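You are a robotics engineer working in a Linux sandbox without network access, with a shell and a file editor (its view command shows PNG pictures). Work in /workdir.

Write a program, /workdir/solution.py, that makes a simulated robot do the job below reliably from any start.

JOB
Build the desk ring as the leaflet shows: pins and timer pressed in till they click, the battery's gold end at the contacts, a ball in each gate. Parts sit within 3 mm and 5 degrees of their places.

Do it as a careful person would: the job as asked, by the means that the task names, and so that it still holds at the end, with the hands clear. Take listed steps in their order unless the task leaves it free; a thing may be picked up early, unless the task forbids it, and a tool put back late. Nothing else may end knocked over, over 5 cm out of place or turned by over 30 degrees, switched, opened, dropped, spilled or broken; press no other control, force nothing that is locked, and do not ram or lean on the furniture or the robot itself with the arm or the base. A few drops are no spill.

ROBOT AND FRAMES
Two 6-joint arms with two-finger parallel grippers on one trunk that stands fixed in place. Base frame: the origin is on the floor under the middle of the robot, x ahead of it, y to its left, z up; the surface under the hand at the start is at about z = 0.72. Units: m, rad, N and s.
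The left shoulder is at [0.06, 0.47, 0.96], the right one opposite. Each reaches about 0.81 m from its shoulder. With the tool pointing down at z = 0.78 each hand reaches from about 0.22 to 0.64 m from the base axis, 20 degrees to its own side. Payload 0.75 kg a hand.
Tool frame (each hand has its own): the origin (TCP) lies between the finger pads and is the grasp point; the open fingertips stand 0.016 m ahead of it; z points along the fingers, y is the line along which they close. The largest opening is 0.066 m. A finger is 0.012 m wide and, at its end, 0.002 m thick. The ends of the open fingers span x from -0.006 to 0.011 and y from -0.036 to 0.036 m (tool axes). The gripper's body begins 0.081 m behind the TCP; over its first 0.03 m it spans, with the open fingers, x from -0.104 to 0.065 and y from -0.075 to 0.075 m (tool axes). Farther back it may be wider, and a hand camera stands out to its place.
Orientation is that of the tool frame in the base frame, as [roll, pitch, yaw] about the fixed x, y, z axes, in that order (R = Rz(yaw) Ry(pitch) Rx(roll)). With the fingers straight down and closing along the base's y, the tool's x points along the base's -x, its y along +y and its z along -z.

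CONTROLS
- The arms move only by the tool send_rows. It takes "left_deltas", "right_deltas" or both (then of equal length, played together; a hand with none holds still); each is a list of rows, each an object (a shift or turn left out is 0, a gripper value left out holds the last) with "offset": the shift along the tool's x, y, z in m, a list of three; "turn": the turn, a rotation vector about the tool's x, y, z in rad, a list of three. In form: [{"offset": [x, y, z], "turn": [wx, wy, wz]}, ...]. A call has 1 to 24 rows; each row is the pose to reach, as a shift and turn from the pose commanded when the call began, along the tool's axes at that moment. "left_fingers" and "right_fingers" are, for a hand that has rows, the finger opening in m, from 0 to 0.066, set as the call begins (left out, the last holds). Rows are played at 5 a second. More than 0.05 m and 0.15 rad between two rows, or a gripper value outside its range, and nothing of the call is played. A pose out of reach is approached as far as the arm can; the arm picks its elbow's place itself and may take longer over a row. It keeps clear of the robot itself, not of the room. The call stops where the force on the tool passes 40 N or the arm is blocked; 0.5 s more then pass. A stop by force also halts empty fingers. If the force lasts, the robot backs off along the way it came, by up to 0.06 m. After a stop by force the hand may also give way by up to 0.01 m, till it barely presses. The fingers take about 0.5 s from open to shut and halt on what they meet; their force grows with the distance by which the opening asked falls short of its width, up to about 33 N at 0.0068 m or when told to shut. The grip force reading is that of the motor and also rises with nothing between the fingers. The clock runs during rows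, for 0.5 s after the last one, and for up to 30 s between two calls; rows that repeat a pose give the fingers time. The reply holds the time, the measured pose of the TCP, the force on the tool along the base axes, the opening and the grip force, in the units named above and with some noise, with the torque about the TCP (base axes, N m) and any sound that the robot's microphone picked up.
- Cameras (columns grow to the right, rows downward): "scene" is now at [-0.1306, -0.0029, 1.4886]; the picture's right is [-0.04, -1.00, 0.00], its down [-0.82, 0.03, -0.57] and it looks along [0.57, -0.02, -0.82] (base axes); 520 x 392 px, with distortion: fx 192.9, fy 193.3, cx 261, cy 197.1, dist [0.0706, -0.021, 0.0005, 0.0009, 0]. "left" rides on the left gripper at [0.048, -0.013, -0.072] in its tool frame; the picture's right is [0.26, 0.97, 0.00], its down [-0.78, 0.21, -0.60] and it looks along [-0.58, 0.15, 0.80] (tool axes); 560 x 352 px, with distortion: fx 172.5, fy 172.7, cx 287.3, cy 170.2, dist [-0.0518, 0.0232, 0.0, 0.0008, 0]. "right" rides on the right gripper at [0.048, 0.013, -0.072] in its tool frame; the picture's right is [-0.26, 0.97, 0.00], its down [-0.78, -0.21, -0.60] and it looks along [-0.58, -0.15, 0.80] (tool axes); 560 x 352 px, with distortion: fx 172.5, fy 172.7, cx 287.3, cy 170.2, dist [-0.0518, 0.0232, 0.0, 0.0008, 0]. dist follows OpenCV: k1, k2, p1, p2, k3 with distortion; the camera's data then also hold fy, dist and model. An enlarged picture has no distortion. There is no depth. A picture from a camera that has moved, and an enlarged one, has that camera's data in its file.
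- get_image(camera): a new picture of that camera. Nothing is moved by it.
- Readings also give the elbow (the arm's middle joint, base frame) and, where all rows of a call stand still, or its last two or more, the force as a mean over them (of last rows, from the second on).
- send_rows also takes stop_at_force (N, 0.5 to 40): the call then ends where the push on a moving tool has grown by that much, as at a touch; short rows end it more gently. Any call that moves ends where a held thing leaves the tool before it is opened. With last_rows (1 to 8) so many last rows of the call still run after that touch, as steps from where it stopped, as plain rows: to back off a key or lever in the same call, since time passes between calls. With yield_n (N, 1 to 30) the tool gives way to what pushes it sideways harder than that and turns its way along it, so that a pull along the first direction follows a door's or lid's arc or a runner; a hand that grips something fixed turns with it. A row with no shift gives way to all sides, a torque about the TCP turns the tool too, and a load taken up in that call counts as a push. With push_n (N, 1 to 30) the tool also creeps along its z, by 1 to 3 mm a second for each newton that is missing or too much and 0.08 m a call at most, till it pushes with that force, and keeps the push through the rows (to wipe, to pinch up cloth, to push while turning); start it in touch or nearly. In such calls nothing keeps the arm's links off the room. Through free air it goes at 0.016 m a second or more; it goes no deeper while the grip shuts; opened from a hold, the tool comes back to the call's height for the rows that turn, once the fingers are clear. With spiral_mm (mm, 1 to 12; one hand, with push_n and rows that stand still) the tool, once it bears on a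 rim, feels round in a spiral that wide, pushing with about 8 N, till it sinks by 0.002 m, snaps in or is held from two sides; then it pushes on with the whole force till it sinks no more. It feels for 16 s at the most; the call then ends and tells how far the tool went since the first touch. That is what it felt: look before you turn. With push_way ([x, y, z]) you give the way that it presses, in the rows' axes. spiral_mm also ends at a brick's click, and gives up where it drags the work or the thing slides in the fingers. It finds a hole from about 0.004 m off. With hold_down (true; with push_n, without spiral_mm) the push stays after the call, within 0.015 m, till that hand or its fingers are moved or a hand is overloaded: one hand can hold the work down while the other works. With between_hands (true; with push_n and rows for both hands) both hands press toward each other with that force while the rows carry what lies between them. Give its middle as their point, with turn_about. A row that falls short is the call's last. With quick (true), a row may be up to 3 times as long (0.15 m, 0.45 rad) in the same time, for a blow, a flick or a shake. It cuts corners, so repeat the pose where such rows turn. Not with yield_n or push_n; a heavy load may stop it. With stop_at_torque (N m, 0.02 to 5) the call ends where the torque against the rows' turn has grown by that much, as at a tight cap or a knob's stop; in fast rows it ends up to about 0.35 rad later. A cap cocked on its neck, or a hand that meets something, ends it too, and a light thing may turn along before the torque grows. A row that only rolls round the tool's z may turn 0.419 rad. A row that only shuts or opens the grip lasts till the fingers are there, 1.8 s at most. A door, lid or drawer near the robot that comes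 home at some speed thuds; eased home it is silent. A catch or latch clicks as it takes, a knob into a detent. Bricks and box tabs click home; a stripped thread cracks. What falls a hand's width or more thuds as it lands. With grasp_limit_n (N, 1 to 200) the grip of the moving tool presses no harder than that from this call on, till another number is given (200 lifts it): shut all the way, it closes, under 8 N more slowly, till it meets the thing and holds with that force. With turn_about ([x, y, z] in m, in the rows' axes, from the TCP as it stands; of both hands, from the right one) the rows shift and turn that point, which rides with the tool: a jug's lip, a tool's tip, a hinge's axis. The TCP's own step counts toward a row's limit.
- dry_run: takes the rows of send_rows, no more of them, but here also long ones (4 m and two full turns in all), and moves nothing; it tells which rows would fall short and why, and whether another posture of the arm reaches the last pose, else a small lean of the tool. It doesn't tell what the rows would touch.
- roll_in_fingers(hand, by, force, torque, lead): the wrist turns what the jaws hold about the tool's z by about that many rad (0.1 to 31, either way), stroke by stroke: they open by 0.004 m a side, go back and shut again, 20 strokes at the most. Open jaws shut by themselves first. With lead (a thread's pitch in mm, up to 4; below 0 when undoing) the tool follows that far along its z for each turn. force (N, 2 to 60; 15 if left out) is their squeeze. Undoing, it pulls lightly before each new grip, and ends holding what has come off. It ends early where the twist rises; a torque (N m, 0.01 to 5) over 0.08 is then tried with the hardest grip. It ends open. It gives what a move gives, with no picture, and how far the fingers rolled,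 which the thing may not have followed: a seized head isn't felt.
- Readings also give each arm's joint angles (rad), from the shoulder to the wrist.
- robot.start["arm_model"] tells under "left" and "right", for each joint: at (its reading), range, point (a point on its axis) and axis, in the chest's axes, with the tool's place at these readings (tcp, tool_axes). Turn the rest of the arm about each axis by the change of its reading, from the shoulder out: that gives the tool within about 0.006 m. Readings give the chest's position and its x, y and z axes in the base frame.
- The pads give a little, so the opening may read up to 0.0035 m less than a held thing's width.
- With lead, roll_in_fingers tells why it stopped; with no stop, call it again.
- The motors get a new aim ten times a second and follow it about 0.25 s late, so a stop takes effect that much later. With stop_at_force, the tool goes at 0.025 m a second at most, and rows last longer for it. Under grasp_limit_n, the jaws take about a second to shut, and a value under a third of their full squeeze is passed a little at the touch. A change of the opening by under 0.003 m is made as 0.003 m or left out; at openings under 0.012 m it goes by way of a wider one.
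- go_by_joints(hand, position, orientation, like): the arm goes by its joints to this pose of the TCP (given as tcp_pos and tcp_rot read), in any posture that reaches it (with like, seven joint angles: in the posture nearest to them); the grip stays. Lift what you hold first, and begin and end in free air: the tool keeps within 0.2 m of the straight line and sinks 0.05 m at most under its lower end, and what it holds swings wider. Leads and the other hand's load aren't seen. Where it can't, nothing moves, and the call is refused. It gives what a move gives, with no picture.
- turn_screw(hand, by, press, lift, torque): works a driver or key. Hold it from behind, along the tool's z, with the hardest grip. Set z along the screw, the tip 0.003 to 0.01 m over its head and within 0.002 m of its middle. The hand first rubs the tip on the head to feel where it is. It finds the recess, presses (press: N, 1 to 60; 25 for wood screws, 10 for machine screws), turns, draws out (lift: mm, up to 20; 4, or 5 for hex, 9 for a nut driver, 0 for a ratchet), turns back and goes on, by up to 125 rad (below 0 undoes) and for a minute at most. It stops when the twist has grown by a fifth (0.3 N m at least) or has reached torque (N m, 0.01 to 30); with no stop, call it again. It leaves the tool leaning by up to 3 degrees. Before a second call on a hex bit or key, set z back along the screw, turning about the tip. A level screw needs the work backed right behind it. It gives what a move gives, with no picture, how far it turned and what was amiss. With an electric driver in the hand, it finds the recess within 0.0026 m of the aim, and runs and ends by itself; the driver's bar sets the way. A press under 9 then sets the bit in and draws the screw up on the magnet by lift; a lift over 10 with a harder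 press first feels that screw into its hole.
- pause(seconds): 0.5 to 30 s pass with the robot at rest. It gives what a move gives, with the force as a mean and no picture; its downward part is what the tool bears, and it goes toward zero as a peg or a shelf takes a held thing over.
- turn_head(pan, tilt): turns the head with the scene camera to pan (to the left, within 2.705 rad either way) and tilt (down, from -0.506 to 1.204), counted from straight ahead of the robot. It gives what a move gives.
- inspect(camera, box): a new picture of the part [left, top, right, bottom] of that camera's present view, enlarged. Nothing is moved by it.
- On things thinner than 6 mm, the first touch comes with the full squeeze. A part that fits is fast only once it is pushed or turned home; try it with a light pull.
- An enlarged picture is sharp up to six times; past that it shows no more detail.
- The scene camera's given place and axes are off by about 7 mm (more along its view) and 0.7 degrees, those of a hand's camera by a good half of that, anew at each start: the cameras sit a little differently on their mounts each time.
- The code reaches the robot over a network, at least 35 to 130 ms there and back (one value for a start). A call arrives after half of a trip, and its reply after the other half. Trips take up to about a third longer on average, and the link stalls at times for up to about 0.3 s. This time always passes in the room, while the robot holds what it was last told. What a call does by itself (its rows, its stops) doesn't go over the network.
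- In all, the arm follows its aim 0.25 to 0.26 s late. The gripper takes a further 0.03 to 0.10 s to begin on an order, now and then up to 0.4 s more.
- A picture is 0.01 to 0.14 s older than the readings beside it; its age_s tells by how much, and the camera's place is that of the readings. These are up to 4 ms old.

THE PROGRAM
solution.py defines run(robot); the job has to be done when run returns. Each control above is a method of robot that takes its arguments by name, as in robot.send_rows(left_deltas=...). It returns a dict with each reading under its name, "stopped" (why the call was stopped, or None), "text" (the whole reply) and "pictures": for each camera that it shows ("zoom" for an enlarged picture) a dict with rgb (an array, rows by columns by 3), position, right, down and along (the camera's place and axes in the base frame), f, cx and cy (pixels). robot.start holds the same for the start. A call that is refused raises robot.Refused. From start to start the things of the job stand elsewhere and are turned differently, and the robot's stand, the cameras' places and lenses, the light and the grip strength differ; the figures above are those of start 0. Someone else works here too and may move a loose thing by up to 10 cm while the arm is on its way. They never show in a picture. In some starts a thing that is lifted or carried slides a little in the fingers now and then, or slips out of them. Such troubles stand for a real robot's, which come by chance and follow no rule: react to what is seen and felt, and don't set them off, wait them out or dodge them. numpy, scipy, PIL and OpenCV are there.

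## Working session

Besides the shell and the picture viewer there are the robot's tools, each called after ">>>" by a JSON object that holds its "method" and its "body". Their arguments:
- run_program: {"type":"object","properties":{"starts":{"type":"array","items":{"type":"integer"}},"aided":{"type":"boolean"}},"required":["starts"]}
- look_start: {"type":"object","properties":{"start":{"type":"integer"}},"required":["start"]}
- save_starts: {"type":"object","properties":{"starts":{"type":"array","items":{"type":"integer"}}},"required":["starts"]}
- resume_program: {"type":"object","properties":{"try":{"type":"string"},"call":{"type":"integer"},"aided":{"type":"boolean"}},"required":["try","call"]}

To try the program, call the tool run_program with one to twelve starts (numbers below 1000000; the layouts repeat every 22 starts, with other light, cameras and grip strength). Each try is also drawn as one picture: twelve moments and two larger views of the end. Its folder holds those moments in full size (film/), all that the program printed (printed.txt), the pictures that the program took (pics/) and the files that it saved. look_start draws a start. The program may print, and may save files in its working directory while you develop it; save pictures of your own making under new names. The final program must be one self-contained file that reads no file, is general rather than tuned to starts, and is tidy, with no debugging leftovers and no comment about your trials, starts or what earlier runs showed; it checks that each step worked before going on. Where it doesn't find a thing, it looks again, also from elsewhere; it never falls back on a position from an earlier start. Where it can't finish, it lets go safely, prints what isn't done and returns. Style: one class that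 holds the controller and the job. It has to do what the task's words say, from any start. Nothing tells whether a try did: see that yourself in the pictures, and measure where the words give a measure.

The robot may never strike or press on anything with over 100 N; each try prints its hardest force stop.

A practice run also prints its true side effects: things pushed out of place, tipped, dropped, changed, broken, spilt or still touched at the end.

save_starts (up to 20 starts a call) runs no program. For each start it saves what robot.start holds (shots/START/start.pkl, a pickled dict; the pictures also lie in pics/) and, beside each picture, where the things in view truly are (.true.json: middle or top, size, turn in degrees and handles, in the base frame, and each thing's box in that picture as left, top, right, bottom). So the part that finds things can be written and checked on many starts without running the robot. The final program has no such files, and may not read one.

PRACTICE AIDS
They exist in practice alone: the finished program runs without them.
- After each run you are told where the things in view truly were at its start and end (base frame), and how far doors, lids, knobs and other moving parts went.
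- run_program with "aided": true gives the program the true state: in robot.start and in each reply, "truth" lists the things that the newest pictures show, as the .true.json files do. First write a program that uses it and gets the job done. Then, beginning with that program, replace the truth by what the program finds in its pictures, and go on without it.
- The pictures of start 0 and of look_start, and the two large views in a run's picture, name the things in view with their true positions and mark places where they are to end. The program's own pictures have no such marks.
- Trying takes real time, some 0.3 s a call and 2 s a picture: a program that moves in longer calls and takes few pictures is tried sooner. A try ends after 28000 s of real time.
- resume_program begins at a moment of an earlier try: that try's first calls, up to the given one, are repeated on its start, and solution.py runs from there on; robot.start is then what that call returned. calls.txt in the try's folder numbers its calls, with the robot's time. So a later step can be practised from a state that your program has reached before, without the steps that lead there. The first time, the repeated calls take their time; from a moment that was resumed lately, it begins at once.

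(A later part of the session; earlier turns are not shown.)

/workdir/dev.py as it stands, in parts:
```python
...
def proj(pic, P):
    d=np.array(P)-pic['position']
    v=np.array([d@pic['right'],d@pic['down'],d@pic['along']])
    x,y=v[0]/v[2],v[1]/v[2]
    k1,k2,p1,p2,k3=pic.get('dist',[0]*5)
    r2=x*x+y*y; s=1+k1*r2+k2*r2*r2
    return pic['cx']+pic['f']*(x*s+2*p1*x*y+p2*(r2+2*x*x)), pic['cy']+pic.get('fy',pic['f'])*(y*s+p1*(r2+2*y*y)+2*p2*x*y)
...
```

View /workdir/tmp/m.png

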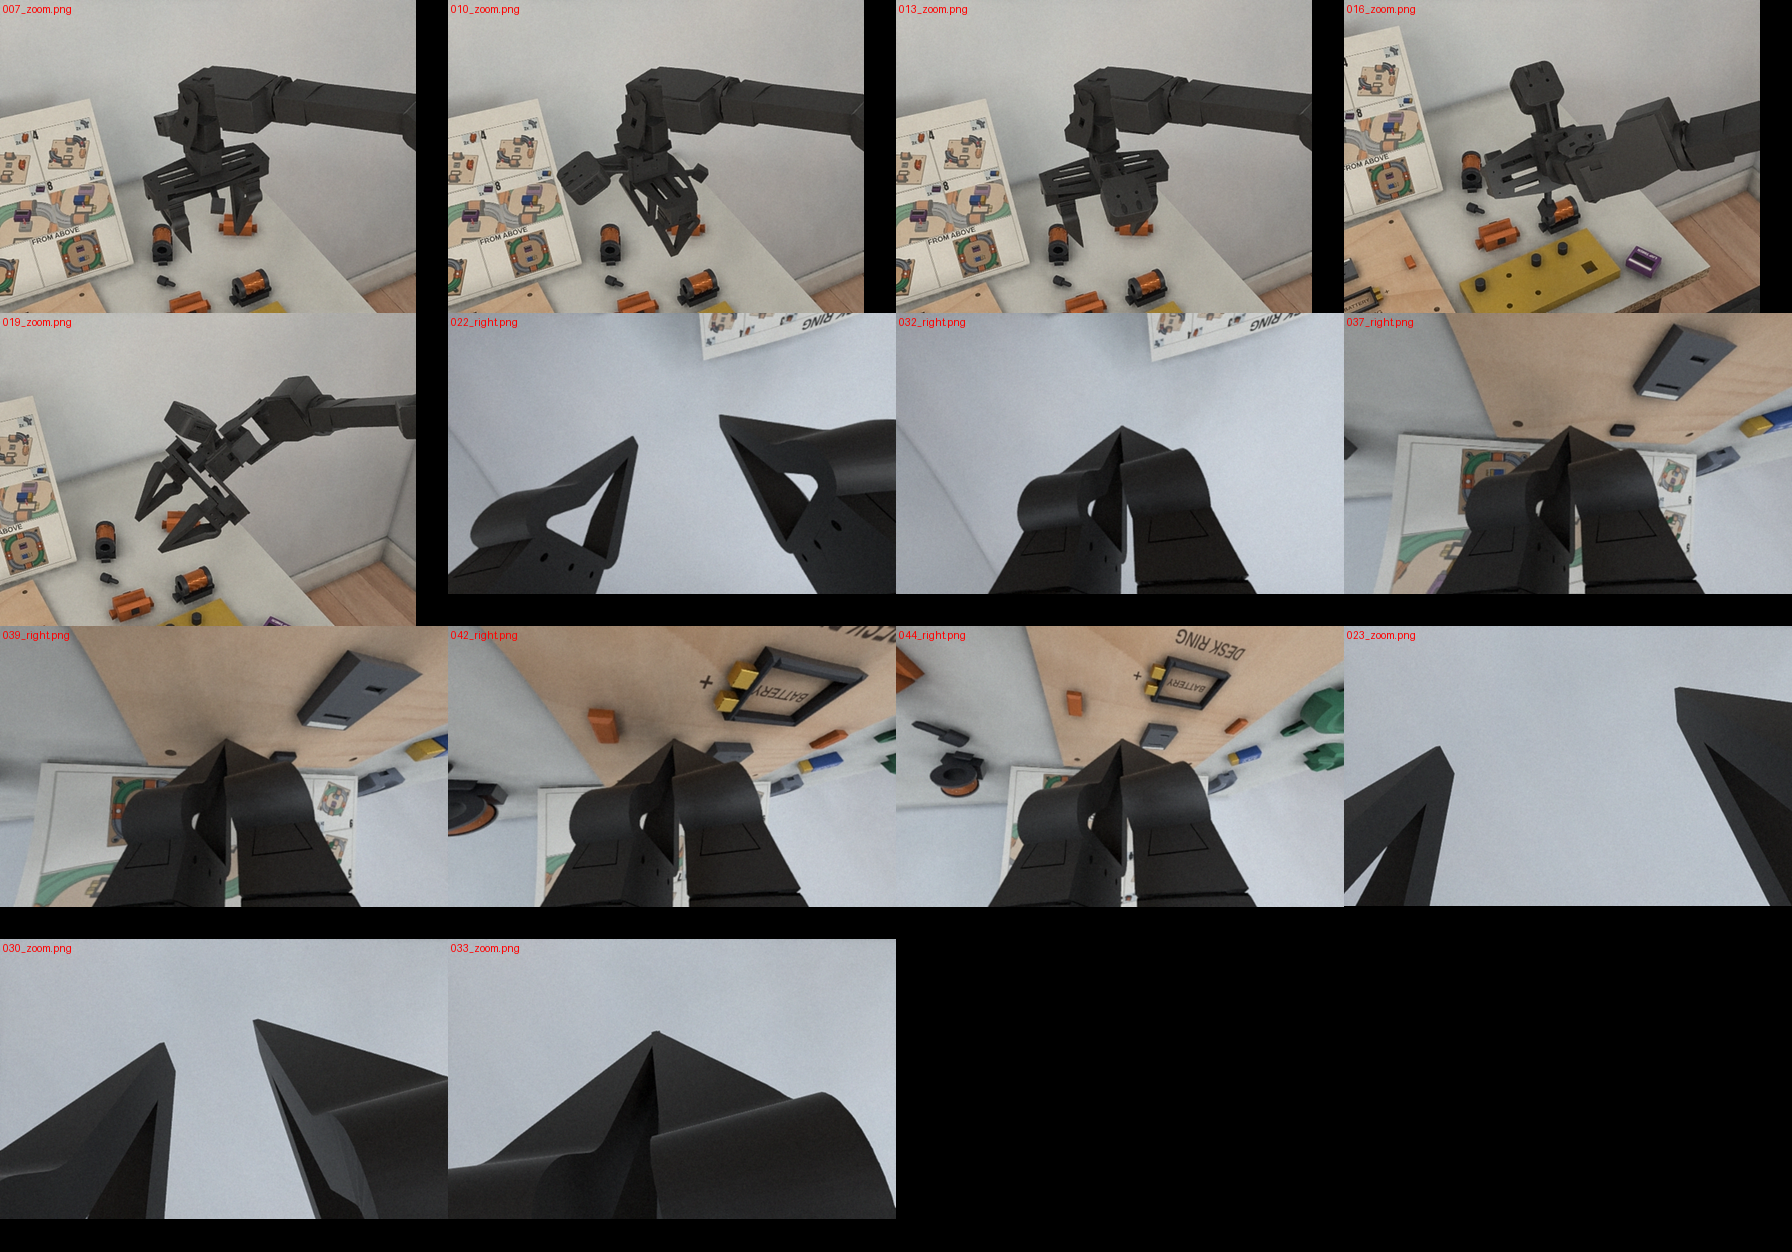

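```bash
mkdir -p /workdir/src; cd /workdir; cat > src/a_geom.py <<'E'
import itertools

import cv2
import numpy as np
from scipy.spatial.transform import Rotation

MM = 1e-3
DEG = np.pi / 180
UP = np.array([0.0, 0.0, 1.0])


# ---------------------------------------------------------------- frames

def turn(vector):
    return cv2.Rodrigues(np.asarray(vector, float))[0]


def turn_of(rotation):
    return Rotation.from_matrix(rotation[:3, :3]).as_rotvec()


def rot_x(a):
    c, s = np.cos(a), np.sin(a)
    return np.array([[1, 0, 0], [0, c, -s], [0, s, c]])


def rot_y(a):
    c, s = np.cos(a), np.sin(a)
    return np.array([[c, 0, s], [0, 1, 0], [-s, 0, c]])


def rot_z(a):
    c, s = np.cos(a), np.sin(a)
    return np.array([[c, -s, 0], [s, c, 0], [0, 0, 1]])


def frame(rotation=None, place=(0, 0, 0)):
    pose = np.eye(4)
    if rotation is not None:
        pose[:3, :3] = rotation
    pose[:3, 3] = place
    return pose


def shift(*place):
    return frame(None, place[0] if len(place) == 1 else place)


def inverse(pose):
    return frame(pose[:3, :3].T, -pose[:3, :3].T @ pose[:3, 3])


def apply(pose, points):
    return np.asarray(points) @ pose[:3, :3].T + pose[:3, 3]


def unit(v):
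    return v / np.maximum(np.linalg.norm(v, axis=-1, keepdims=True), 1e-12)


def difference(pose, origin):
    """Shift and turn from origin to pose, along the axes that both are given in."""
    return np.r_[pose[:3, 3] - origin[:3, 3], turn_of(pose[:3, :3] @ origin[:3, :3].T)]


def displaced(pose, step):
    return frame(turn(step[3:]) @ pose[:3, :3], pose[:3, 3] + step[:3])


def heading(pose):
    return np.arctan2(pose[1, 0], pose[0, 0])


def wrap(angle):
    return (angle + np.pi) % (2 * np.pi) - np.pi


def turn_between(a, b):
    axis = np.cross(a, b)
    return turn(unit(axis) * np.arctan2(np.linalg.norm(axis), a @ b))


E
cat > src/b_shape.py <<'E'
# ---------------------------------------------------------------- shapes (drawn in mm)

def triangulate(points):
    """Triangles that fill a flat polygon, by clipping its ears."""
    normal = np.cross(points, np.roll(points, -1, 0)).sum(0)
    left, triangles = list(range(len(points))), []
    while len(left) > 3:
        for k in range(len(left)):
            ear = [left[k - 1], left[k], left[(k + 1) % len(left)]]
            a, b, c = points[ear]
            rest = points[[i for i in left if i not in ear]]
            sides = [np.cross(q - p, rest - p) @ normal for p, q in ((a, b), (b, c), (c, a))]
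            if np.cross(b - a, c - b) @ normal > 0 and not (np.min(sides, 0) > 1e-9).any():
                break
        triangles.append(ear)
        left.pop(k)
    return triangles + [left]


def loft(rings, colour, caps=True):
    """The solid that runs through a series of equally long point rings."""
    rings = np.asarray(rings, float)
    count, size = rings.shape[:2]
    faces = [[r * size + i, r * size + (i + 1) % size, (r + 1) * size + (i + 1) % size, (r + 1) * size + i]
             for r in range(count - 1) for i in range(size)]
    if caps:
        faces += [list(range(size))[::-1], list(range((count - 1) * size, count * size))]
    points = rings.reshape(-1, 3)
    volume = sum(np.cross(points[f], np.roll(points[f], -1, 0)).sum(0) @ points[f[0]] for f in faces)
    return points, [f[::-1] for f in faces] if caps and volume < 0 else faces, colour


def rectangle(x0, x1, y0, y1, z):
    return [(x0, y0, z), (x1, y0, z), (x1, y1, z), (x0, y1, z)]


def box(x0, x1, y0, y1, z0, z1, colour, bevel=0):
    rings = [rectangle(x0, x1, y0, y1, z0), rectangle(x0, x1, y0, y1, z1 - bevel)]
    if bevel:
        rings.append(rectangle(x0 + bevel, x1 - bevel, y0 + bevel, y1 - bevel, z1))
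    return loft(rings, colour)


def circle(radius, z, x=0, y=0, count=24):
    a = np.arange(count) * 2 * np.pi / count
    radius = radius * (1 + 3.3 / count ** 2)
    return np.c_[x + radius * np.cos(a), y + radius * np.sin(a), np.full(count, z)]


def lathe(profile, colour, count=24):
    return loft([circle(r, z, count=count) for r, z in profile], colour)


def decal(ring, colour):
    return np.asarray(ring, float), [list(range(len(ring)))], colour


def moved(solid, rotation=None, place=(0, 0, 0)):
    return apply(frame(rotation, place), solid[0]), solid[1], solid[2]


class Shape:
    """A rigid thing as triangles (for hiding) and as points along its edges (for fitting)."""

    def __init__(self, solids, spacing=1.5):
        corners, triangles, colours, edges, start = [], [], [], [], 0
        for points, faces, colour in solids:
            beside = {}
            for face in faces:
                ring = points[face]
                normal = unit(np.cross(ring - ring[0], np.roll(ring, -1, 0) - ring[0]).sum(0))
                fan = [[0, 1, 2], [0, 2, 3]] if len(face) == 4 else triangulate(ring)
                triangles += [[start + face[i] for i in t] for t in fan]
                colours += [colour] * len(fan)
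                for a, b in zip(face, face[1:] + face[:1]):
                    beside.setdefault((min(a, b), max(a, b)), []).append(normal)
            for (a, b), normals in beside.items():
                sharp = len(normals) == 1 or normals[0] @ normals[1] < np.cos(24 * DEG)
                count = max(1, round(np.linalg.norm(points[a] - points[b]) / spacing))
                edges += [(start + a, start + b, (i + 0.5) / count, sharp, *normals[0], *normals[-1])
                          for i in range(count)]
            corners.append(points)
            start += len(points)
        self.corners = np.vstack(corners) * MM
        self.triangles = self.corners[triangles]
        self.colours = np.array(colours)
        self.edges = edges = np.array(edges)
        a, b = self.corners[edges[:, :2].astype(int).T]
        self.points, self.tangents = a + (b - a) * edges[:, 2:3], unit(b - a)
        self.sharp, self.normals = edges[:, 3] > 0, (edges[:, 4:7], edges[:, 7:10])
        self.middle = (self.corners.min(0) + self.corners.max(0)) / 2
        self.radius = np.linalg.norm(self.corners - self.middle, axis=1).max()


def cast(triangles, rays):
    """Where rays from the origin first meet the triangles: share of the ray, and which triangle."""
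    a, b, c = triangles.transpose(1, 0, 2)
    volume = np.einsum('ij,ij->i', a, np.cross(b, c))
    front = np.flatnonzero(volume < -1e-15)
    if not len(front) or not len(rays):
        return np.full(len(rays), np.inf), np.zeros(len(rays), int)
    a, b, c, rays = a[front], b[front], c[front], rays.astype(np.float32)
    u, v, w = (rays @ np.cross(p, q).T.astype(np.float32) for p, q in ((a, b), (b, c), (c, a)))
    inside = np.maximum(np.maximum(u, v), w) <= 0
    share = np.where(inside, volume[front].astype(np.float32) / np.minimum(u + v + w, -1e-20), np.inf)
    first = share.argmin(1)
    return share[np.arange(len(rays)), first], front[first]


E
cat > src/d_view.py <<'E'
# ---------------------------------------------------------------- pictures

class View:
    """A picture with its camera's pose, and the things (shape, pose) that may hide others in it."""

    def __init__(self, picture, pose=None, hiding=()):
        self.rgb = picture['rgb']
        self.size = np.array(self.rgb.shape[1::-1])
        self.focal = np.array([picture['f'], picture.get('fy', picture['f'])])
        self.centre = np.array([picture['cx'], picture['cy']]) - 0.5
        self.lens = np.array(picture.get('dist', np.zeros(5)), float)
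        axes = np.array([picture['right'], picture['down'], picture['along']]).T
        self.told = frame(Rotation.from_matrix(axes).as_matrix(), picture['position'])
        self.pose = self.told if pose is None else pose
        self.hiding = list(hiding)
        self.tone = np.sqrt(cv2.GaussianBlur(self.rgb.astype(np.float32), (0, 0), 0.6) + 12) * 20

    def pixels(self, points):
        return self.image_of(apply(inverse(self.pose), points))

    def image_of(self, local):
        flat = local[..., :2] / np.maximum(local[..., 2:], 1e-3)
        if self.lens.any():
            k1, k2, p1, p2, _ = self.lens
            x, y = flat[..., 0], flat[..., 1]
            r2 = x * x + y * y
            capped = np.minimum(r2, 4.0)
            scale = 1 + k1 * capped + k2 * capped ** 2
            flat = np.stack([x * scale + 2 * p1 * x * y + p2 * (r2 + 2 * x * x),
                             y * scale + p1 * (r2 + 2 * y * y) + 2 * p2 * x * y], -1)
        return flat * self.focal + self.centre

    def rays(self, pixels):
        flat = (np.asarray(pixels, float).reshape(-1, 1, 2) - self.centre) / self.focal
        flat = cv2.undistortPoints(flat, np.eye(3), self.lens)[:, 0]
        return np.c_[flat, np.ones(len(flat))] @ self.pose[:3, :3].T

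    def on_plane(self, pixels, height):
        rays = self.rays(pixels)
        return self.pose[:3, 3] + rays * (height - self.pose[2, 3]) / np.minimum(rays[:, 2:], -1e-3)

    def inside(self, pixels, margin=2):
        return ((pixels > margin) & (pixels < self.size - 1 - margin)).all(-1)

    def clear(self, points):
        """Which of these points none of the other things hides."""
        free = np.ones(len(points), bool)
        rays = points - self.pose[:3, 3]
        for shape, pose in self.hiding:
            middle = apply(pose, shape.middle) - self.pose[:3, 3]
            near = np.flatnonzero(free & (np.linalg.norm(np.cross(unit(rays), middle), axis=1) < shape.radius))
            if len(near):
                share = cast(apply(pose, shape.triangles) - self.pose[:3, 3], rays[near])[0]
                free[near] = share > 0.997
        return free

    def outline(self, shape, pose, most=450):
        """The edge points of a shape that can be seen: their numbers, and which lie on its contour."""
        eye = apply(inverse(pose), self.pose[:3, 3])
        rays = shape.points - eye
        facing = [np.einsum('ij,ij->i', unit(rays), n) for n in shape.normals]
        contour = (facing[0] < 0) != (facing[1] < 0)
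        local = apply(inverse(self.pose) @ pose, shape.points)
        keep = (contour | shape.sharp & (np.maximum(*facing) < -0.04)) & (local[:, 2] > 0.01)
        keep &= self.inside(self.image_of(local), 3)
        chosen = np.flatnonzero(keep)
        chosen = chosen[np.linspace(0, len(chosen) - 1, min(len(chosen), 2 * most)).astype(int)]
        share = cast(shape.triangles - eye, rays[chosen])[0]
        chosen = chosen[(1 - share) * np.linalg.norm(rays[chosen], axis=1) < 0.5 * MM]
        chosen = chosen[self.clear(apply(pose, shape.points[chosen]))]
        chosen = chosen[np.linspace(0, len(chosen) - 1, min(len(chosen), most)).astype(int)]
        return chosen, contour[chosen]

    def project_edges(self, points, tangents):
        at = self.pixels(points)
        along = unit(self.pixels(points + tangents * 1e-4) - at)
        return at, np.c_[-along[:, 1], along[:, 0]]

    def edges_across(self, at, across, reach):
        """Along each line across an edge: the places of all colour steps, and their strength (else 0)."""
        offsets = np.arange(-reach - 2, reach + 2.1, 0.5)
        profile = 0
        for side in (-1.5, 0, 1.5):
            base = at + side * np.c_[across[:, 1], -across[:, 0]]
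            grid = (base[:, None] + across[:, None] * offsets[:, None]).astype(np.float32)
            profile = profile + cv2.remap(self.tone, grid, None, cv2.INTER_LINEAR, borderMode=cv2.BORDER_REPLICATE) / 3
        step = np.linalg.norm(profile[:, 4:] - profile[:, :-4], axis=2)
        before, here, after = step[:, :-2], step[:, 1:-1], step[:, 2:]
        peak = (here > before) & (here >= after)
        fine = 0.25 * (before - after) / np.minimum(before - 2 * here + after, -1e-6)
        return offsets[3:-3] + np.where(peak, fine, 0), np.where(peak, here, 0)

    def match(self, at, across, width):
        """The offset to the likeliest edge beside each point, and how much it counts."""
        offsets, strength = self.edges_across(at, across, int(2.5 * width + 2))
        strength = np.maximum(strength - 5, 0)
        strength = strength / (strength + 25)
        best = (strength * np.exp(-0.5 * (offsets / (1.3 * width)) ** 2)).argmax(1)
        rows = np.arange(len(at))
        return offsets[rows, best], strength[rows, best]


def fit(views, shape, pose, spread, widths=(6, 4, 2.5, 1.5, 1, 1), prior=None):
    """Move a shape till its edges lie on those in the pictures.

    spread: how far the pose may be off the prior, along and about the three axes of the views' frame.
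    Returns the pose, the share of its visible edges that were met, and the pose's uncertainty."""
    prior = pose if prior is None else prior
    centred = shift(shape.middle)
    pose, prior = pose @ centred, prior @ centred
    belief = np.diag(1 / np.asarray(spread, float) ** 2)
    knowledge, quality, seen = belief, 0.0, None
    for number, width in enumerate(widths):
        if number % 2 == 0:
            seen = [view.outline(shape, pose @ inverse(centred))[0] for view in views]
        found = []
        for view, chosen in zip(views, seen):
            if len(chosen) >= 6:
                local = shape.points[chosen] - shape.middle
                at, across = view.project_edges(apply(pose, local), shape.tangents[chosen] @ pose[:3, :3].T)
                offset, weight = view.match(at, across, width)
                found.append((view, local, at + across * offset[:, None], across, weight))
        if not found:
            break
        for _ in range(2):
            knowledge, pull, met = belief.copy(), belief @ difference(prior, pose), []
            for view, local, goal, across, weight in found:
                points = apply(pose, local)
                at = view.pixels(points)
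                miss = np.einsum('ij,ij->i', goal - at, across)
                slope = np.stack([np.einsum('ij,ij->i', view.pixels(points + 1e-5 * axis) - at, across)
                                  for axis in np.eye(3)], 1) / 1e-5
                slope = np.c_[slope, np.cross(points - pose[:3, 3], slope)]
                trust = weight / (1 + (miss / (0.7 * width)) ** 2) ** 2 / (0.7 + 0.8 * width) ** 2
                knowledge += slope.T @ (slope * trust[:, None])
                pull += slope.T @ (trust * miss)
                met.append(np.minimum(weight * 2, 1) * np.exp(-0.5 * (miss / 0.9) ** 2))
            pose = displaced(pose, np.linalg.solve(knowledge, pull))
            quality = np.concatenate(met).mean()
    return pose @ inverse(centred), quality, np.sqrt(np.diag(np.linalg.inv(knowledge)))


E
cat > vt.py <<'E'
"dev tools: load sources, pictures; overlay; fit model parameters"
import glob, json, os, sys, pickle
from PIL import Image
for _f in sorted(glob.glob('/workdir/src/[a-y]_*.py')): exec(compile(open(_f).read(),_f,'exec'))
np.set_printoptions(precision=4,suppress=True,linewidth=170)
def loadpic(f):
    p=json.load(open(f[:-4]+'.json')); p['rgb']=np.array(Image.open(f).convert('RGB')); return p
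def overlay(view,items,scale=2,crop=None,gain=1.0):
    im=np.clip(255*(view.rgb/255.)**(1/gain),0,255).astype(np.uint8)
    im=cv2.resize(im,None,fx=scale,fy=scale,interpolation=cv2.INTER_CUBIC)
    pts=[]
    for k,(shape,pose) in enumerate(items):
        ch,con=view.outline(shape,pose,1500)
        if len(ch)==0: continue
        px=(view.pixels(apply(pose,shape.points[ch]))+.5)*scale-.5; pts.append(px)
        for p in px: cv2.circle(im,(int(p[0]*16),int(p[1]*16)),12,[(0,255,255),(255,0,255),(255,255,0),(0,0,255)][k%4],-1,cv2.LINE_AA,4)
    if crop and pts:
        c=(pts[0].min(0)+pts[0].max(0))/2; H,W=im.shape[:2]
        x=int(np.clip(c[0]-crop[0]/2,0,max(0,W-crop[0]))); y=int(np.clip(c[1]-crop[1]/2,0,max(0,H-crop[1])))
        im=im[y:y+crop[1],x:x+crop[0]]
    return im
def sheet(ims,cols,out='/workdir/tmp/m.png',labels=None):
    h=max(i.shape[0] for i in ims); w=max(i.shape[1] for i in ims)
    M=np.zeros((h*((len(ims)+cols-1)//cols),w*cols,3),np.uint8)
    for k,i in enumerate(ims):
        i=np.ascontiguousarray(i)
        if labels: cv2.putText(i,str(labels[k]),(3,14),0,0.45,(255,0,0),1,cv2.LINE_AA)
        M[k//cols*h:k//cols*h+i.shape[0],k%cols*w:k%cols*w+i.shape[1]]=i
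    Image.fromarray(M).save(out)
def fitparams(build,P,free,views,poses,widths=(4,3,2,1.5,1,1),spacing=1.0,sig=3.0):
    P=dict(P); P0=dict(P); poses=list(poses); n=len(free)
    for width in widths:
        S=Shape(build(P),spacing)
        dC=[]
        for k in free:
            Q=dict(P); Q[k]+=0.01; dC.append((np.vstack([s[0] for s in build(Q)])*MM-S.corners)/0.01)
        N=n+6*len(views); H=np.eye(N)*1e-3; g=np.zeros(N); rs=[]
        H[:n,:n]=np.eye(n)/sig**2; g[:n]=[(P0[k]-P[k])/sig**2 for k in free]
        for j,(v,X) in enumerate(zip(views,poses)):
            ch=v.outline(S,X,1500)[0]; pts=apply(X,S.points[ch])
            at,ac=v.project_edges(pts,S.tangents[ch]@X[:3,:3].T); off,w=v.match(at,ac,width)
            sl=np.stack([np.einsum('ij,ij->i',v.pixels(pts+1e-5*a)-at,ac) for a in np.eye(3)],1)/1e-5
            J=np.zeros((len(ch),N)); J[:,n+6*j:n+6*j+6]=np.c_[sl,np.cross(pts-X[:3,3],sl)]
            e=S.edges[ch]; a=e[:,0].astype(int); b=e[:,1].astype(int); t=e[:,2:3]
            for k in range(n): J[:,k]=np.einsum('ij,ij->i',(dC[k][a]*(1-t)+dC[k][b]*t)@X[:3,:3].T,sl)
            tr=w/(1+(off/(.7*width))**2)**2/(0.5*width)**2
            H+=J.T@(J*tr[:,None]); g+=J.T@(tr*off); rs.append(round(float((np.minimum(w*2,1)*np.exp(-.5*(off/.9)**2)).mean()),2))
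        d=np.linalg.solve(H,g)
        for k in range(n): P[free[k]]+=d[k]
        poses=[displaced(X,d[n+6*j:n+6*j+6]) for j,X in enumerate(poses)]
    sd=np.sqrt(np.diag(np.linalg.inv(H)))
    print(rs,' '.join(f"{k}={P[k]:.2f}({sd[i]:.2f})" for i,k in enumerate(free)))
    return P,poses
def coarse(v,S,X,rng=90,yaws=(0,)):
    "shift search on oriented gradients"
    gx=cv2.Sobel(v.tone,cv2.CV_32F,1,0)/4; gy=cv2.Sobel(v.tone,cv2.CV_32F,0,1)/4
    maps=[]
    for a in np.arange(8)*np.pi/8:
        m=np.linalg.norm(gx*np.cos(a)+gy*np.sin(a),axis=2); m=cv2.dilate((m/(m+30)).astype(np.float32),np.ones((5,5))); maps.append(np.pad(cv2.GaussianBlur(m,(0,0),2),rng))
    best=None
    for y in yaws:
        Y=X@frame(rot_z(y)); ch,con=v.outline(S,Y,300)
        at,ac=v.project_edges(apply(Y,S.points[ch]),S.tangents[ch]@Y[:3,:3].T)
        b=np.round(np.arctan2(ac[:,1],ac[:,0])/np.pi*8).astype(int)%8
        sc=sum(maps[k][int(p[1]):int(p[1])+2*rng,int(p[0]):int(p[0])+2*rng] for p,k in zip(at,b))/len(at)
        i=np.unravel_index(sc.argmax(),sc.shape)
        if best is None or sc[i]>best[0]: best=(sc[i],Y,np.array(i[::-1])-rng)
    _,Y,d=best; c=apply(Y,S.middle); e=v.pose[:3,3]
    R=turn_between(unit(c-e),unit(v.rays(v.pixels(c)+d)[0]))
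    return shift(e)@frame(R)@shift(-e)@Y
E
cat > tmp/models0.py <<'E'
def track_profile(P):
    a=np.linspace(0,np.pi,11)
    ch=[(P['cr']*np.cos(t),P['cz']-P['cr']*np.sin(t)) for t in a]
    return [(-P['W'],0),(P['W'],0),(P['W'],P['sh']),(P['tw'],P['H']),(P['lip'],P['H'])]+ch+[(-P['lip'],P['H']),(-P['tw'],P['H']),(-P['W'],P['sh'])]
def tenons(P,colour):
    t=loft([[(P['L'],-P['t0'],z),(P['t2'],-P['t1'],z),(P['t2'],P['t1'],z),(P['L'],P['t0'],z)] for z in (P['tz0'],P['tz'])],colour)
    return [t,moved(t,rot_z(np.pi))]
def gate(P):
    pr=track_profile(P)
    pad=box(-P['px'],P['px'],P['W'],P['py'],P['pz0'],P['pz1'],'black')
    return [loft([[(x,y,z) for y,z in pr] for x in(-P['L'],P['L'])],'orange'),pad,moved(pad,rot_z(np.pi))]+tenons(P,'orange')
def coil(P):
    ax=lambda s: moved(s,rot_y(np.pi/2),(0,0,P['cz']))
    fl=ax(lathe([(P['fr'],P['f0']),(P['fr'],P['f1'])],'black',32)); hole=ax(decal(circle(P['hr'],P['f1']+.02),'black'))
    return [box(-P['L'],P['L'],-P['W'],P['W'],0,P['bz'],'black'),fl,hole,moved(fl,rot_z(np.pi)),moved(hole,rot_z(np.pi)),ax(lathe([(P['wr'],-P['f0']),(P['wr'],P['f0'])],'orange',32))]+tenons(P,'black')
def curve(P):
    pr=track_profile(P)
    body=loft([[((P['R']+y)*np.sin(a),(P['R']+y)*np.cos(a)-P['R'],z) for y,z in pr] for a in np.linspace(-np.pi/4,np.pi/4,19)],'track')
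    ring=[(P['lw'],P['W']-1),(P['lw'],P['ly']-np.sqrt(P['lr']**2-P['lw']**2))]+[(P['lr']*np.cos(a),P['ly']+P['lr']*np.sin(a)) for a in np.linspace(-.3,np.pi+.3,15)]
    ring+=[(-x,y) for x,y in ring[1::-1]]
    lug=loft([[(x,y,z) for x,y in ring] for z in(0,P['lz'])],'track')
    return [body,lug,decal(circle(P['hr'],P['lz']+.02,0,P['ly']),'track')]
def timer(P):
    return [box(-P['L'],P['L'],-P['W'],P['W'],P['z0'],P['H'],'purple'),decal(rectangle(-P['dx'],P['dx'],P['d0'],P['d1'],P['H']+.05),'black'),decal(rectangle(-P['sx'],P['sx'],P['s0'],P['s1'],P['H']+.05),'white')]
E
cat > tmp/f1.py <<'E'
exec(open('/workdir/vt.py').read()); exec(open('/workdir/tmp/models0.py').read())
R='runs/006_start0/pics/'
P=dict(W=18,sh=22,tw=13,H=29,lip=10,cr=9,cz=27,L=27,t0=5,t1=8,t2=37,tz0=0,tz=12,px=7,py=21,pz0=10,pz1=20)
vs=[View(loadpic(R+f'{n:03d}_zoom.png')) for n in (6,9,13,17)]
X0=frame(rot_z(-94*DEG),(0.507,-0.302,0.72)); S=Shape(gate(P))
Xs=[fit([v],S,coarse(v,S,X0),[.02]*3+[.1]*3,(10,8,6,4,3,2))[0] for v in vs]
P,Xs=fitparams(gate,P,[k for k in P if k not in('t2','tz0')],vs,Xs,(6,5,4,3,3,2,2,1.5,1,1))
for X in Xs: d=difference(X,X0); print(d[:3]*1e3,d[3:]/DEG)
S=Shape(gate(P),1); sheet([overlay(v,[(S,X)],3,(760,700),1.3) for v,X in zip(vs,Xs)],2)
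E
python3 tmp/f1.py
```

```text
[0.57, 0.67, 0.67, 0.62] W=17.91(0.02) sh=22.76(0.09) tw=12.48(0.03) H=30.77(0.07) lip=9.75(0.03) cr=8.98(0.05) cz=28.06(0.11) L=26.87(0.02) t0=5.55(0.05) t1=8.26(0.03) tz=8.02(0.07) px=6.77(0.03) py=20.78(0.03) pz0=10.67(0.09) pz1=21.22(0.09)
[ 4.0149 -4.1931 -3.463 ] [-0.3235  1.4654  0.3583]
[ 5.3688 -4.7994 -1.9395] [-0.5764  1.4351  0.2472]
[3.1827 3.1981 0.9191] [-0.5009  0.2854  0.1678]
[-0.6265 -7.4455  1.4337] [0.3399 0.5683 0.164 ]
```

View /workdir/tmp/m.png

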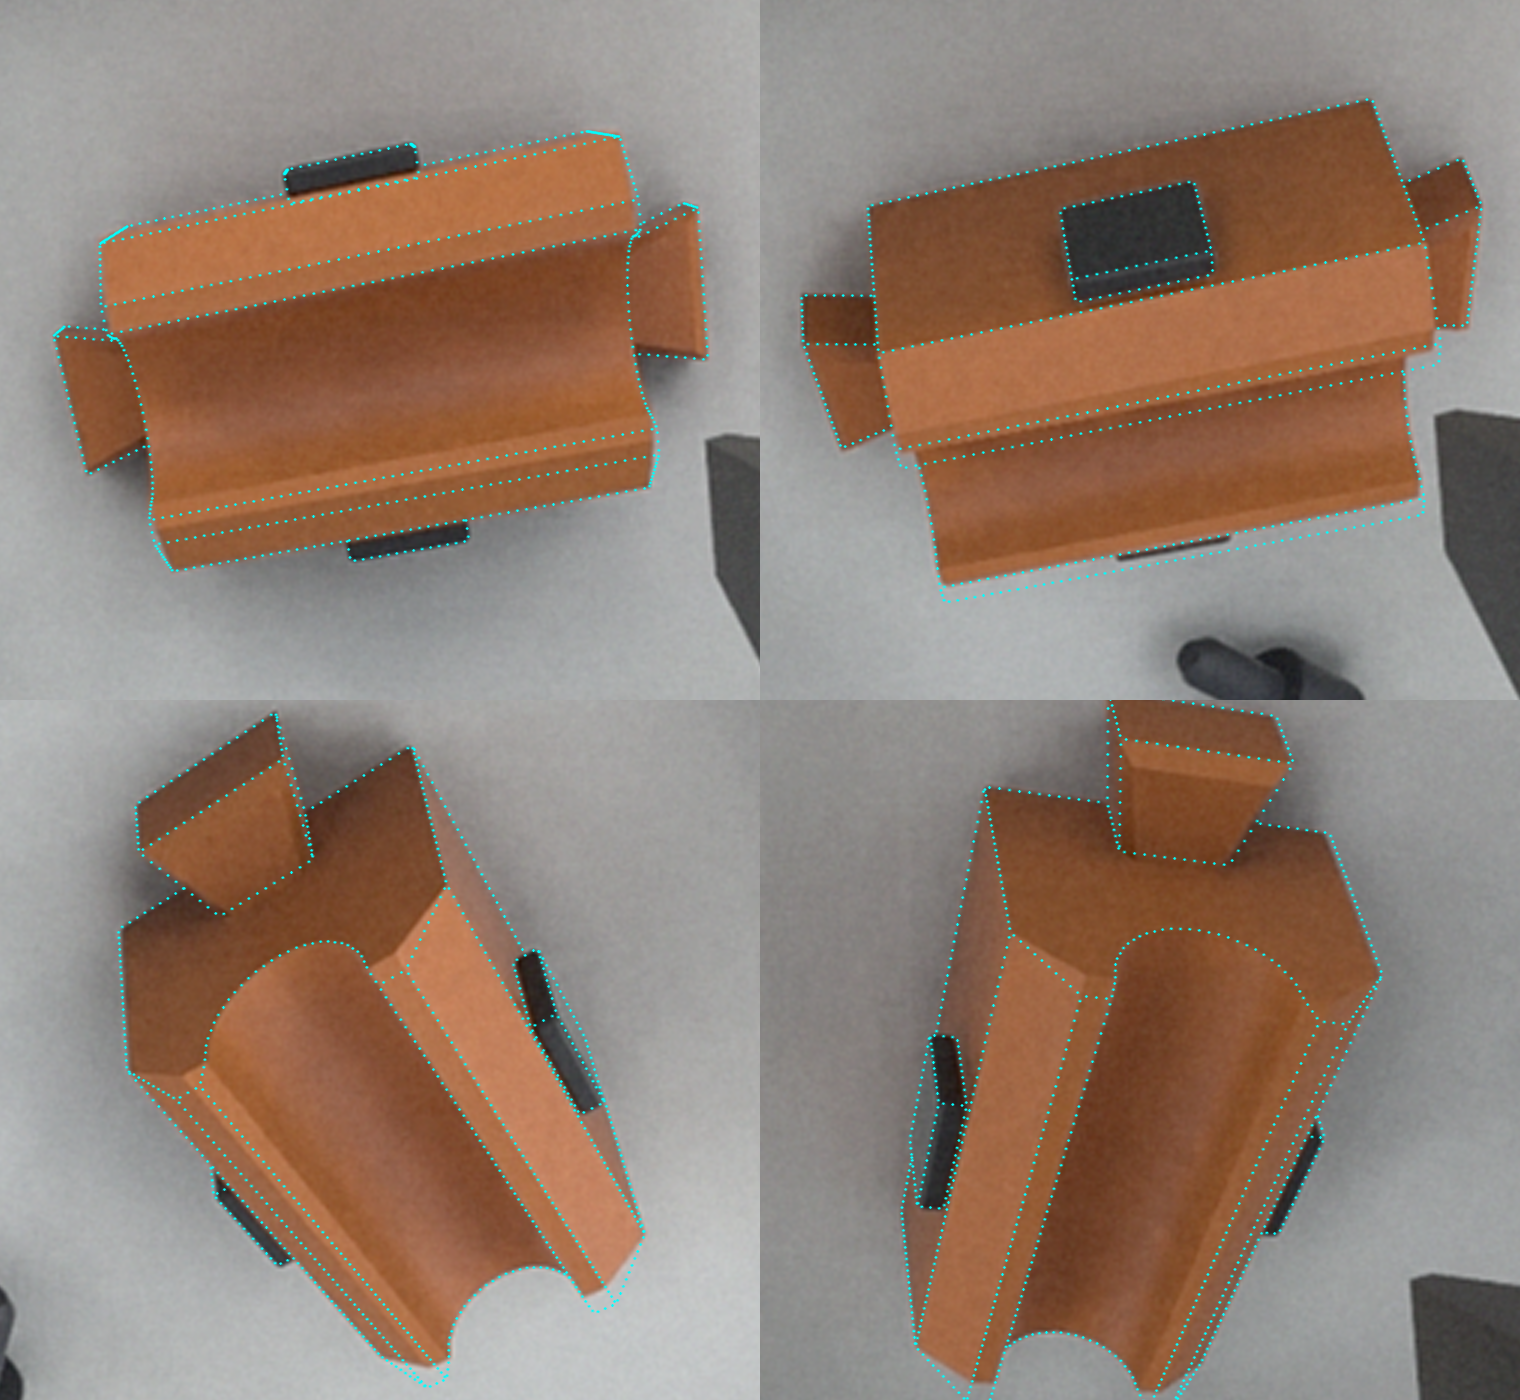

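```bash
cd /workdir; cat > tmp/models0.py <<'E'
def track_profile(P):
    a=np.linspace(0,np.pi,11); c=np.arcsin((P['cz']-P['H'])/P['cr']); a=np.linspace(c,np.pi-c,11)
    ch=[(P['cr']*np.cos(t),P['cz']-P['cr']*np.sin(t)) for t in a]
    return [(-P['W'],0),(P['W'],0),(P['W'],P['sh']),(P['tw'],P['H'])]+ch+[(-P['tw'],P['H']),(-P['W'],P['sh'])]
def tenons(P,colour):
    t=loft([[(P['L'],-P['t0']+b*1.05,z),(P['t2']-b,-P['t1']+b*1.3,z),(P['t2']-b,P['t1']-b*1.3,z),(P['L'],P['t0']-b*1.05,z)] for z,b in ((0,0),(P['tz'],0),(P['tz1'],P['tb']))],colour)
    return [t,moved(t,rot_z(np.pi))]
def gate(P):
    pr=track_profile(P)
    pad=box(-P['px'],P['px'],P['W'],P['py'],P['pz0'],P['pz1'],'black')
    return [loft([[(x,y,z) for y,z in pr] for x in(-P['L'],P['L'])],'orange'),pad,moved(pad,rot_z(np.pi))]+tenons(P,'orange')
def coil(P):
    ax=lambda s: moved(s,rot_y(np.pi/2),(0,0,P['cz']))
    fl=ax(lathe([(P['fr'],P['f0']),(P['fr'],P['f1'])],'black',32)); hole=ax(decal(circle(P['hr'],P['f1']+.02),'black'))
    return [box(-P['L'],P['L'],-P['W'],P['W'],0,P['bz'],'black'),fl,hole,moved(fl,rot_z(np.pi)),moved(hole,rot_z(np.pi)),ax(lathe([(P['wr'],-P['f0']),(P['wr'],P['f0'])],'orange',32))]+tenons(P,'black')
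def curve(P):
    pr=track_profile(P)
    body=loft([[((P['R']+y)*np.sin(a),(P['R']+y)*np.cos(a)-P['R'],z) for y,z in pr] for a in np.linspace(-np.pi/4+P['gap']/70,np.pi/4-P['gap']/70,19)],'track')
    ring=[(P['lw'],P['W']-1),(P['lw'],P['ly']-np.sqrt(P['lr']**2-P['lw']**2))]+[(P['lr']*np.cos(a),P['ly']+P['lr']*np.sin(a)) for a in np.linspace(-.2,np.pi+.2,15)]
    ring+=[(-x,y) for x,y in ring[1::-1]]
    lug=loft([[(x,y,z) for x,y in ring] for z in(0,P['lz'])],'track')
    return [body,lug,decal(circle(P['hr'],P['lz']+.02,0,P['ly']),'track')]
def timer(P):
    return [box(-P['L'],P['L'],-P['W'],P['W'],P['z0'],P['H'],'purple'),decal(rectangle(-P['dx'],P['dx'],P['d0'],P['d1'],P['H']+.05),'black'),decal(rectangle(-P['sx'],P['sx'],P['s0'],P['s1'],P['H']+.05),'white')]
E
cat > tmp/f1.py <<'E'
exec(open('/workdir/vt.py').read()); exec(open('/workdir/tmp/models0.py').read())
R='runs/006_start0/pics/'
ims=[]
def go(build,P,fixed,ns,X0s,show,yaws=(0,)):
    vs=[View(loadpic(R+f'{n:03d}_zoom.png')) for n in ns]; S=Shape(build(P))
    Xs=[fit([v],S,coarse(v,S,X0,yaws=yaws),[.02]*3+[.05]*3,(10,8,6,4,3,2))[0] for v,X0 in zip(vs,X0s)]
    P,Xs=fitparams(build,P,[k for k in P if k not in fixed],vs,Xs,(4,4,3,3,2,2,1.5,1,1))
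    for X,X0 in zip(Xs,X0s): d=difference(X,X0); print(d[:3]*1e3,d[3:]/DEG)
    S=Shape(build(P),1); ims.extend([overlay(vs[i],[(S,Xs[i])],2,(560,500),1.5) for i in show])
F=lambda y,x,yy: frame(rot_z(y*DEG),(x,yy,0.72))
go(gate,dict(W=18,sh=23,tw=12,H=29,cr=9.5,cz=29.01,L=27,t0=5.5,t1=8.3,t2=37,tz=8,tz1=10,tb=1.5,px=7,py=21,pz0=10.5,pz1=21),('t2','cz'),(6,9,13,17),[F(-94,.507,-.302)]*4,(1,3))
go(coil,dict(W=18,L=27,t0=5.5,t1=8.3,t2=37,tz=8,tz1=10,tb=1.5,bz=12,cz=29,fr=18,f0=19,f1=27,wr=16,hr=9.5),('t2',),(20,23,27,30),[F(-90,.492,-.413)]*4,(0,2,3))
go(curve,dict(W=18,sh=23,tw=12,H=29,cr=9.5,cz=29.01,R=70,gap=0.,lw=8,ly=34,lr=10,lz=8,hr=5),('W','cz'),(68,72,75,79,82,86),[F(-97,.479,.17)@shift(0,-.006,0)]*4+[F(103,.354,.29)@shift(0,-.006,0)]*2,(1,2,3,5))
go(timer,dict(L=23,W=18,z0=7,H=23,dx=18,d0=-4,d1=9,sx=20,s0=11,s1=15),('L','H'),(34,37,40),[F(28,.344,-.482)]*3,(0,1,2))
sheet(ims,3)
E
python3 tmp/f1.py
```

```text
[0.85, 0.9, 0.84, 0.74] W=17.96(0.01) sh=23.67(0.05) tw=11.79(0.02) H=28.85(0.05) cr=9.00(0.01) L=26.79(0.02) t0=5.23(0.07) t1=8.35(0.03) tz=7.97(0.16) tz1=10.32(0.11) tb=0.63(0.04) px=6.72(0.03) py=20.83(0.02) pz0=11.30(0.08) pz1=22.23(0.06)
[ 4.2391 -4.2032 -3.5917] [-0.3515  0.0508  0.3869]
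[ 5.6357 -4.8633 -1.8887] [-0.7421 -0.1077  0.1705]
[ 3.5342  4.1238 -0.7371] [ 0.0904 -0.004   0.2912]
[-0.3813 -8.5128 -0.3712] [-0.3344  0.7722 -0.0459]
[0.7, 0.74, 0.75, 0.76] W=17.87(0.02) L=26.81(0.02) t0=4.70(0.07) t1=8.33(0.03) tz=7.95(0.22) tz1=11.24(0.08) tb=0.74(0.03) bz=13.39(0.07) cz=28.56(0.07) fr=17.70(0.02) f0=17.77(0.02) f1=26.57(0.03) wr=15.97(0.02) hr=8.64(0.03)
[-0.1221 -8.4301 -0.833 ] [-0.1115  0.4782  0.3626]
[ 4.5801 -3.2934 -3.7991] [-0.4038 -0.4657  0.5016]
[ 5.7544 -3.2865 -2.5993] [-0.6849  0.4235  0.1754]
[ 4.1884  4.998  -1.1338] [-0.5125 -0.2575  0.2164]
[0.87, 0.79, 0.77, 0.83, 0.59, 0.71] sh=23.64(0.05) tw=11.79(0.02) H=28.60(0.05) cr=8.71(0.01) R=70.15(0.07) gap=0.32(0.04) lw=9.05(0.04) ly=33.92(0.04) lr=10.59(0.03) lz=7.40(0.07) hr=4.21(0.04)
[ 1.6574 -6.3114  1.1908] [-1.9713 -0.771   1.194 ]
[-2.6243 -3.378   1.8664] [-1.9643 -0.1764  0.9348]
[ 4.6559 -0.041   4.4484] [-1.495  -0.9266  2.0488]
[ 3.1959 -5.3318  2.6652] [-1.7786 -0.8018  1.4569]
[-0.0127 -4.7118  1.3072] [-1.6847 -0.7202  1.7218]
[-8.7417 -2.6163 -0.7205] [-1.7279  0.6471  0.8779]
[0.94, 0.84, 0.71] W=17.97(0.02) z0=7.55(0.06) dx=18.28(0.03) d0=-4.03(0.02) d1=9.00(0.02) sx=19.54(0.05) s0=12.05(0.02) s1=16.18(0.02)
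[ 3.0579 -1.517  -6.8436] [-1.8424  2.4339  0.5773]
[ 8.9307  3.2319 -3.317 ] [-0.4863  0.4768 -0.0392]
[ 8.4918 -2.1866 -5.1184] [0.1317 0.5444 0.324 ]
```

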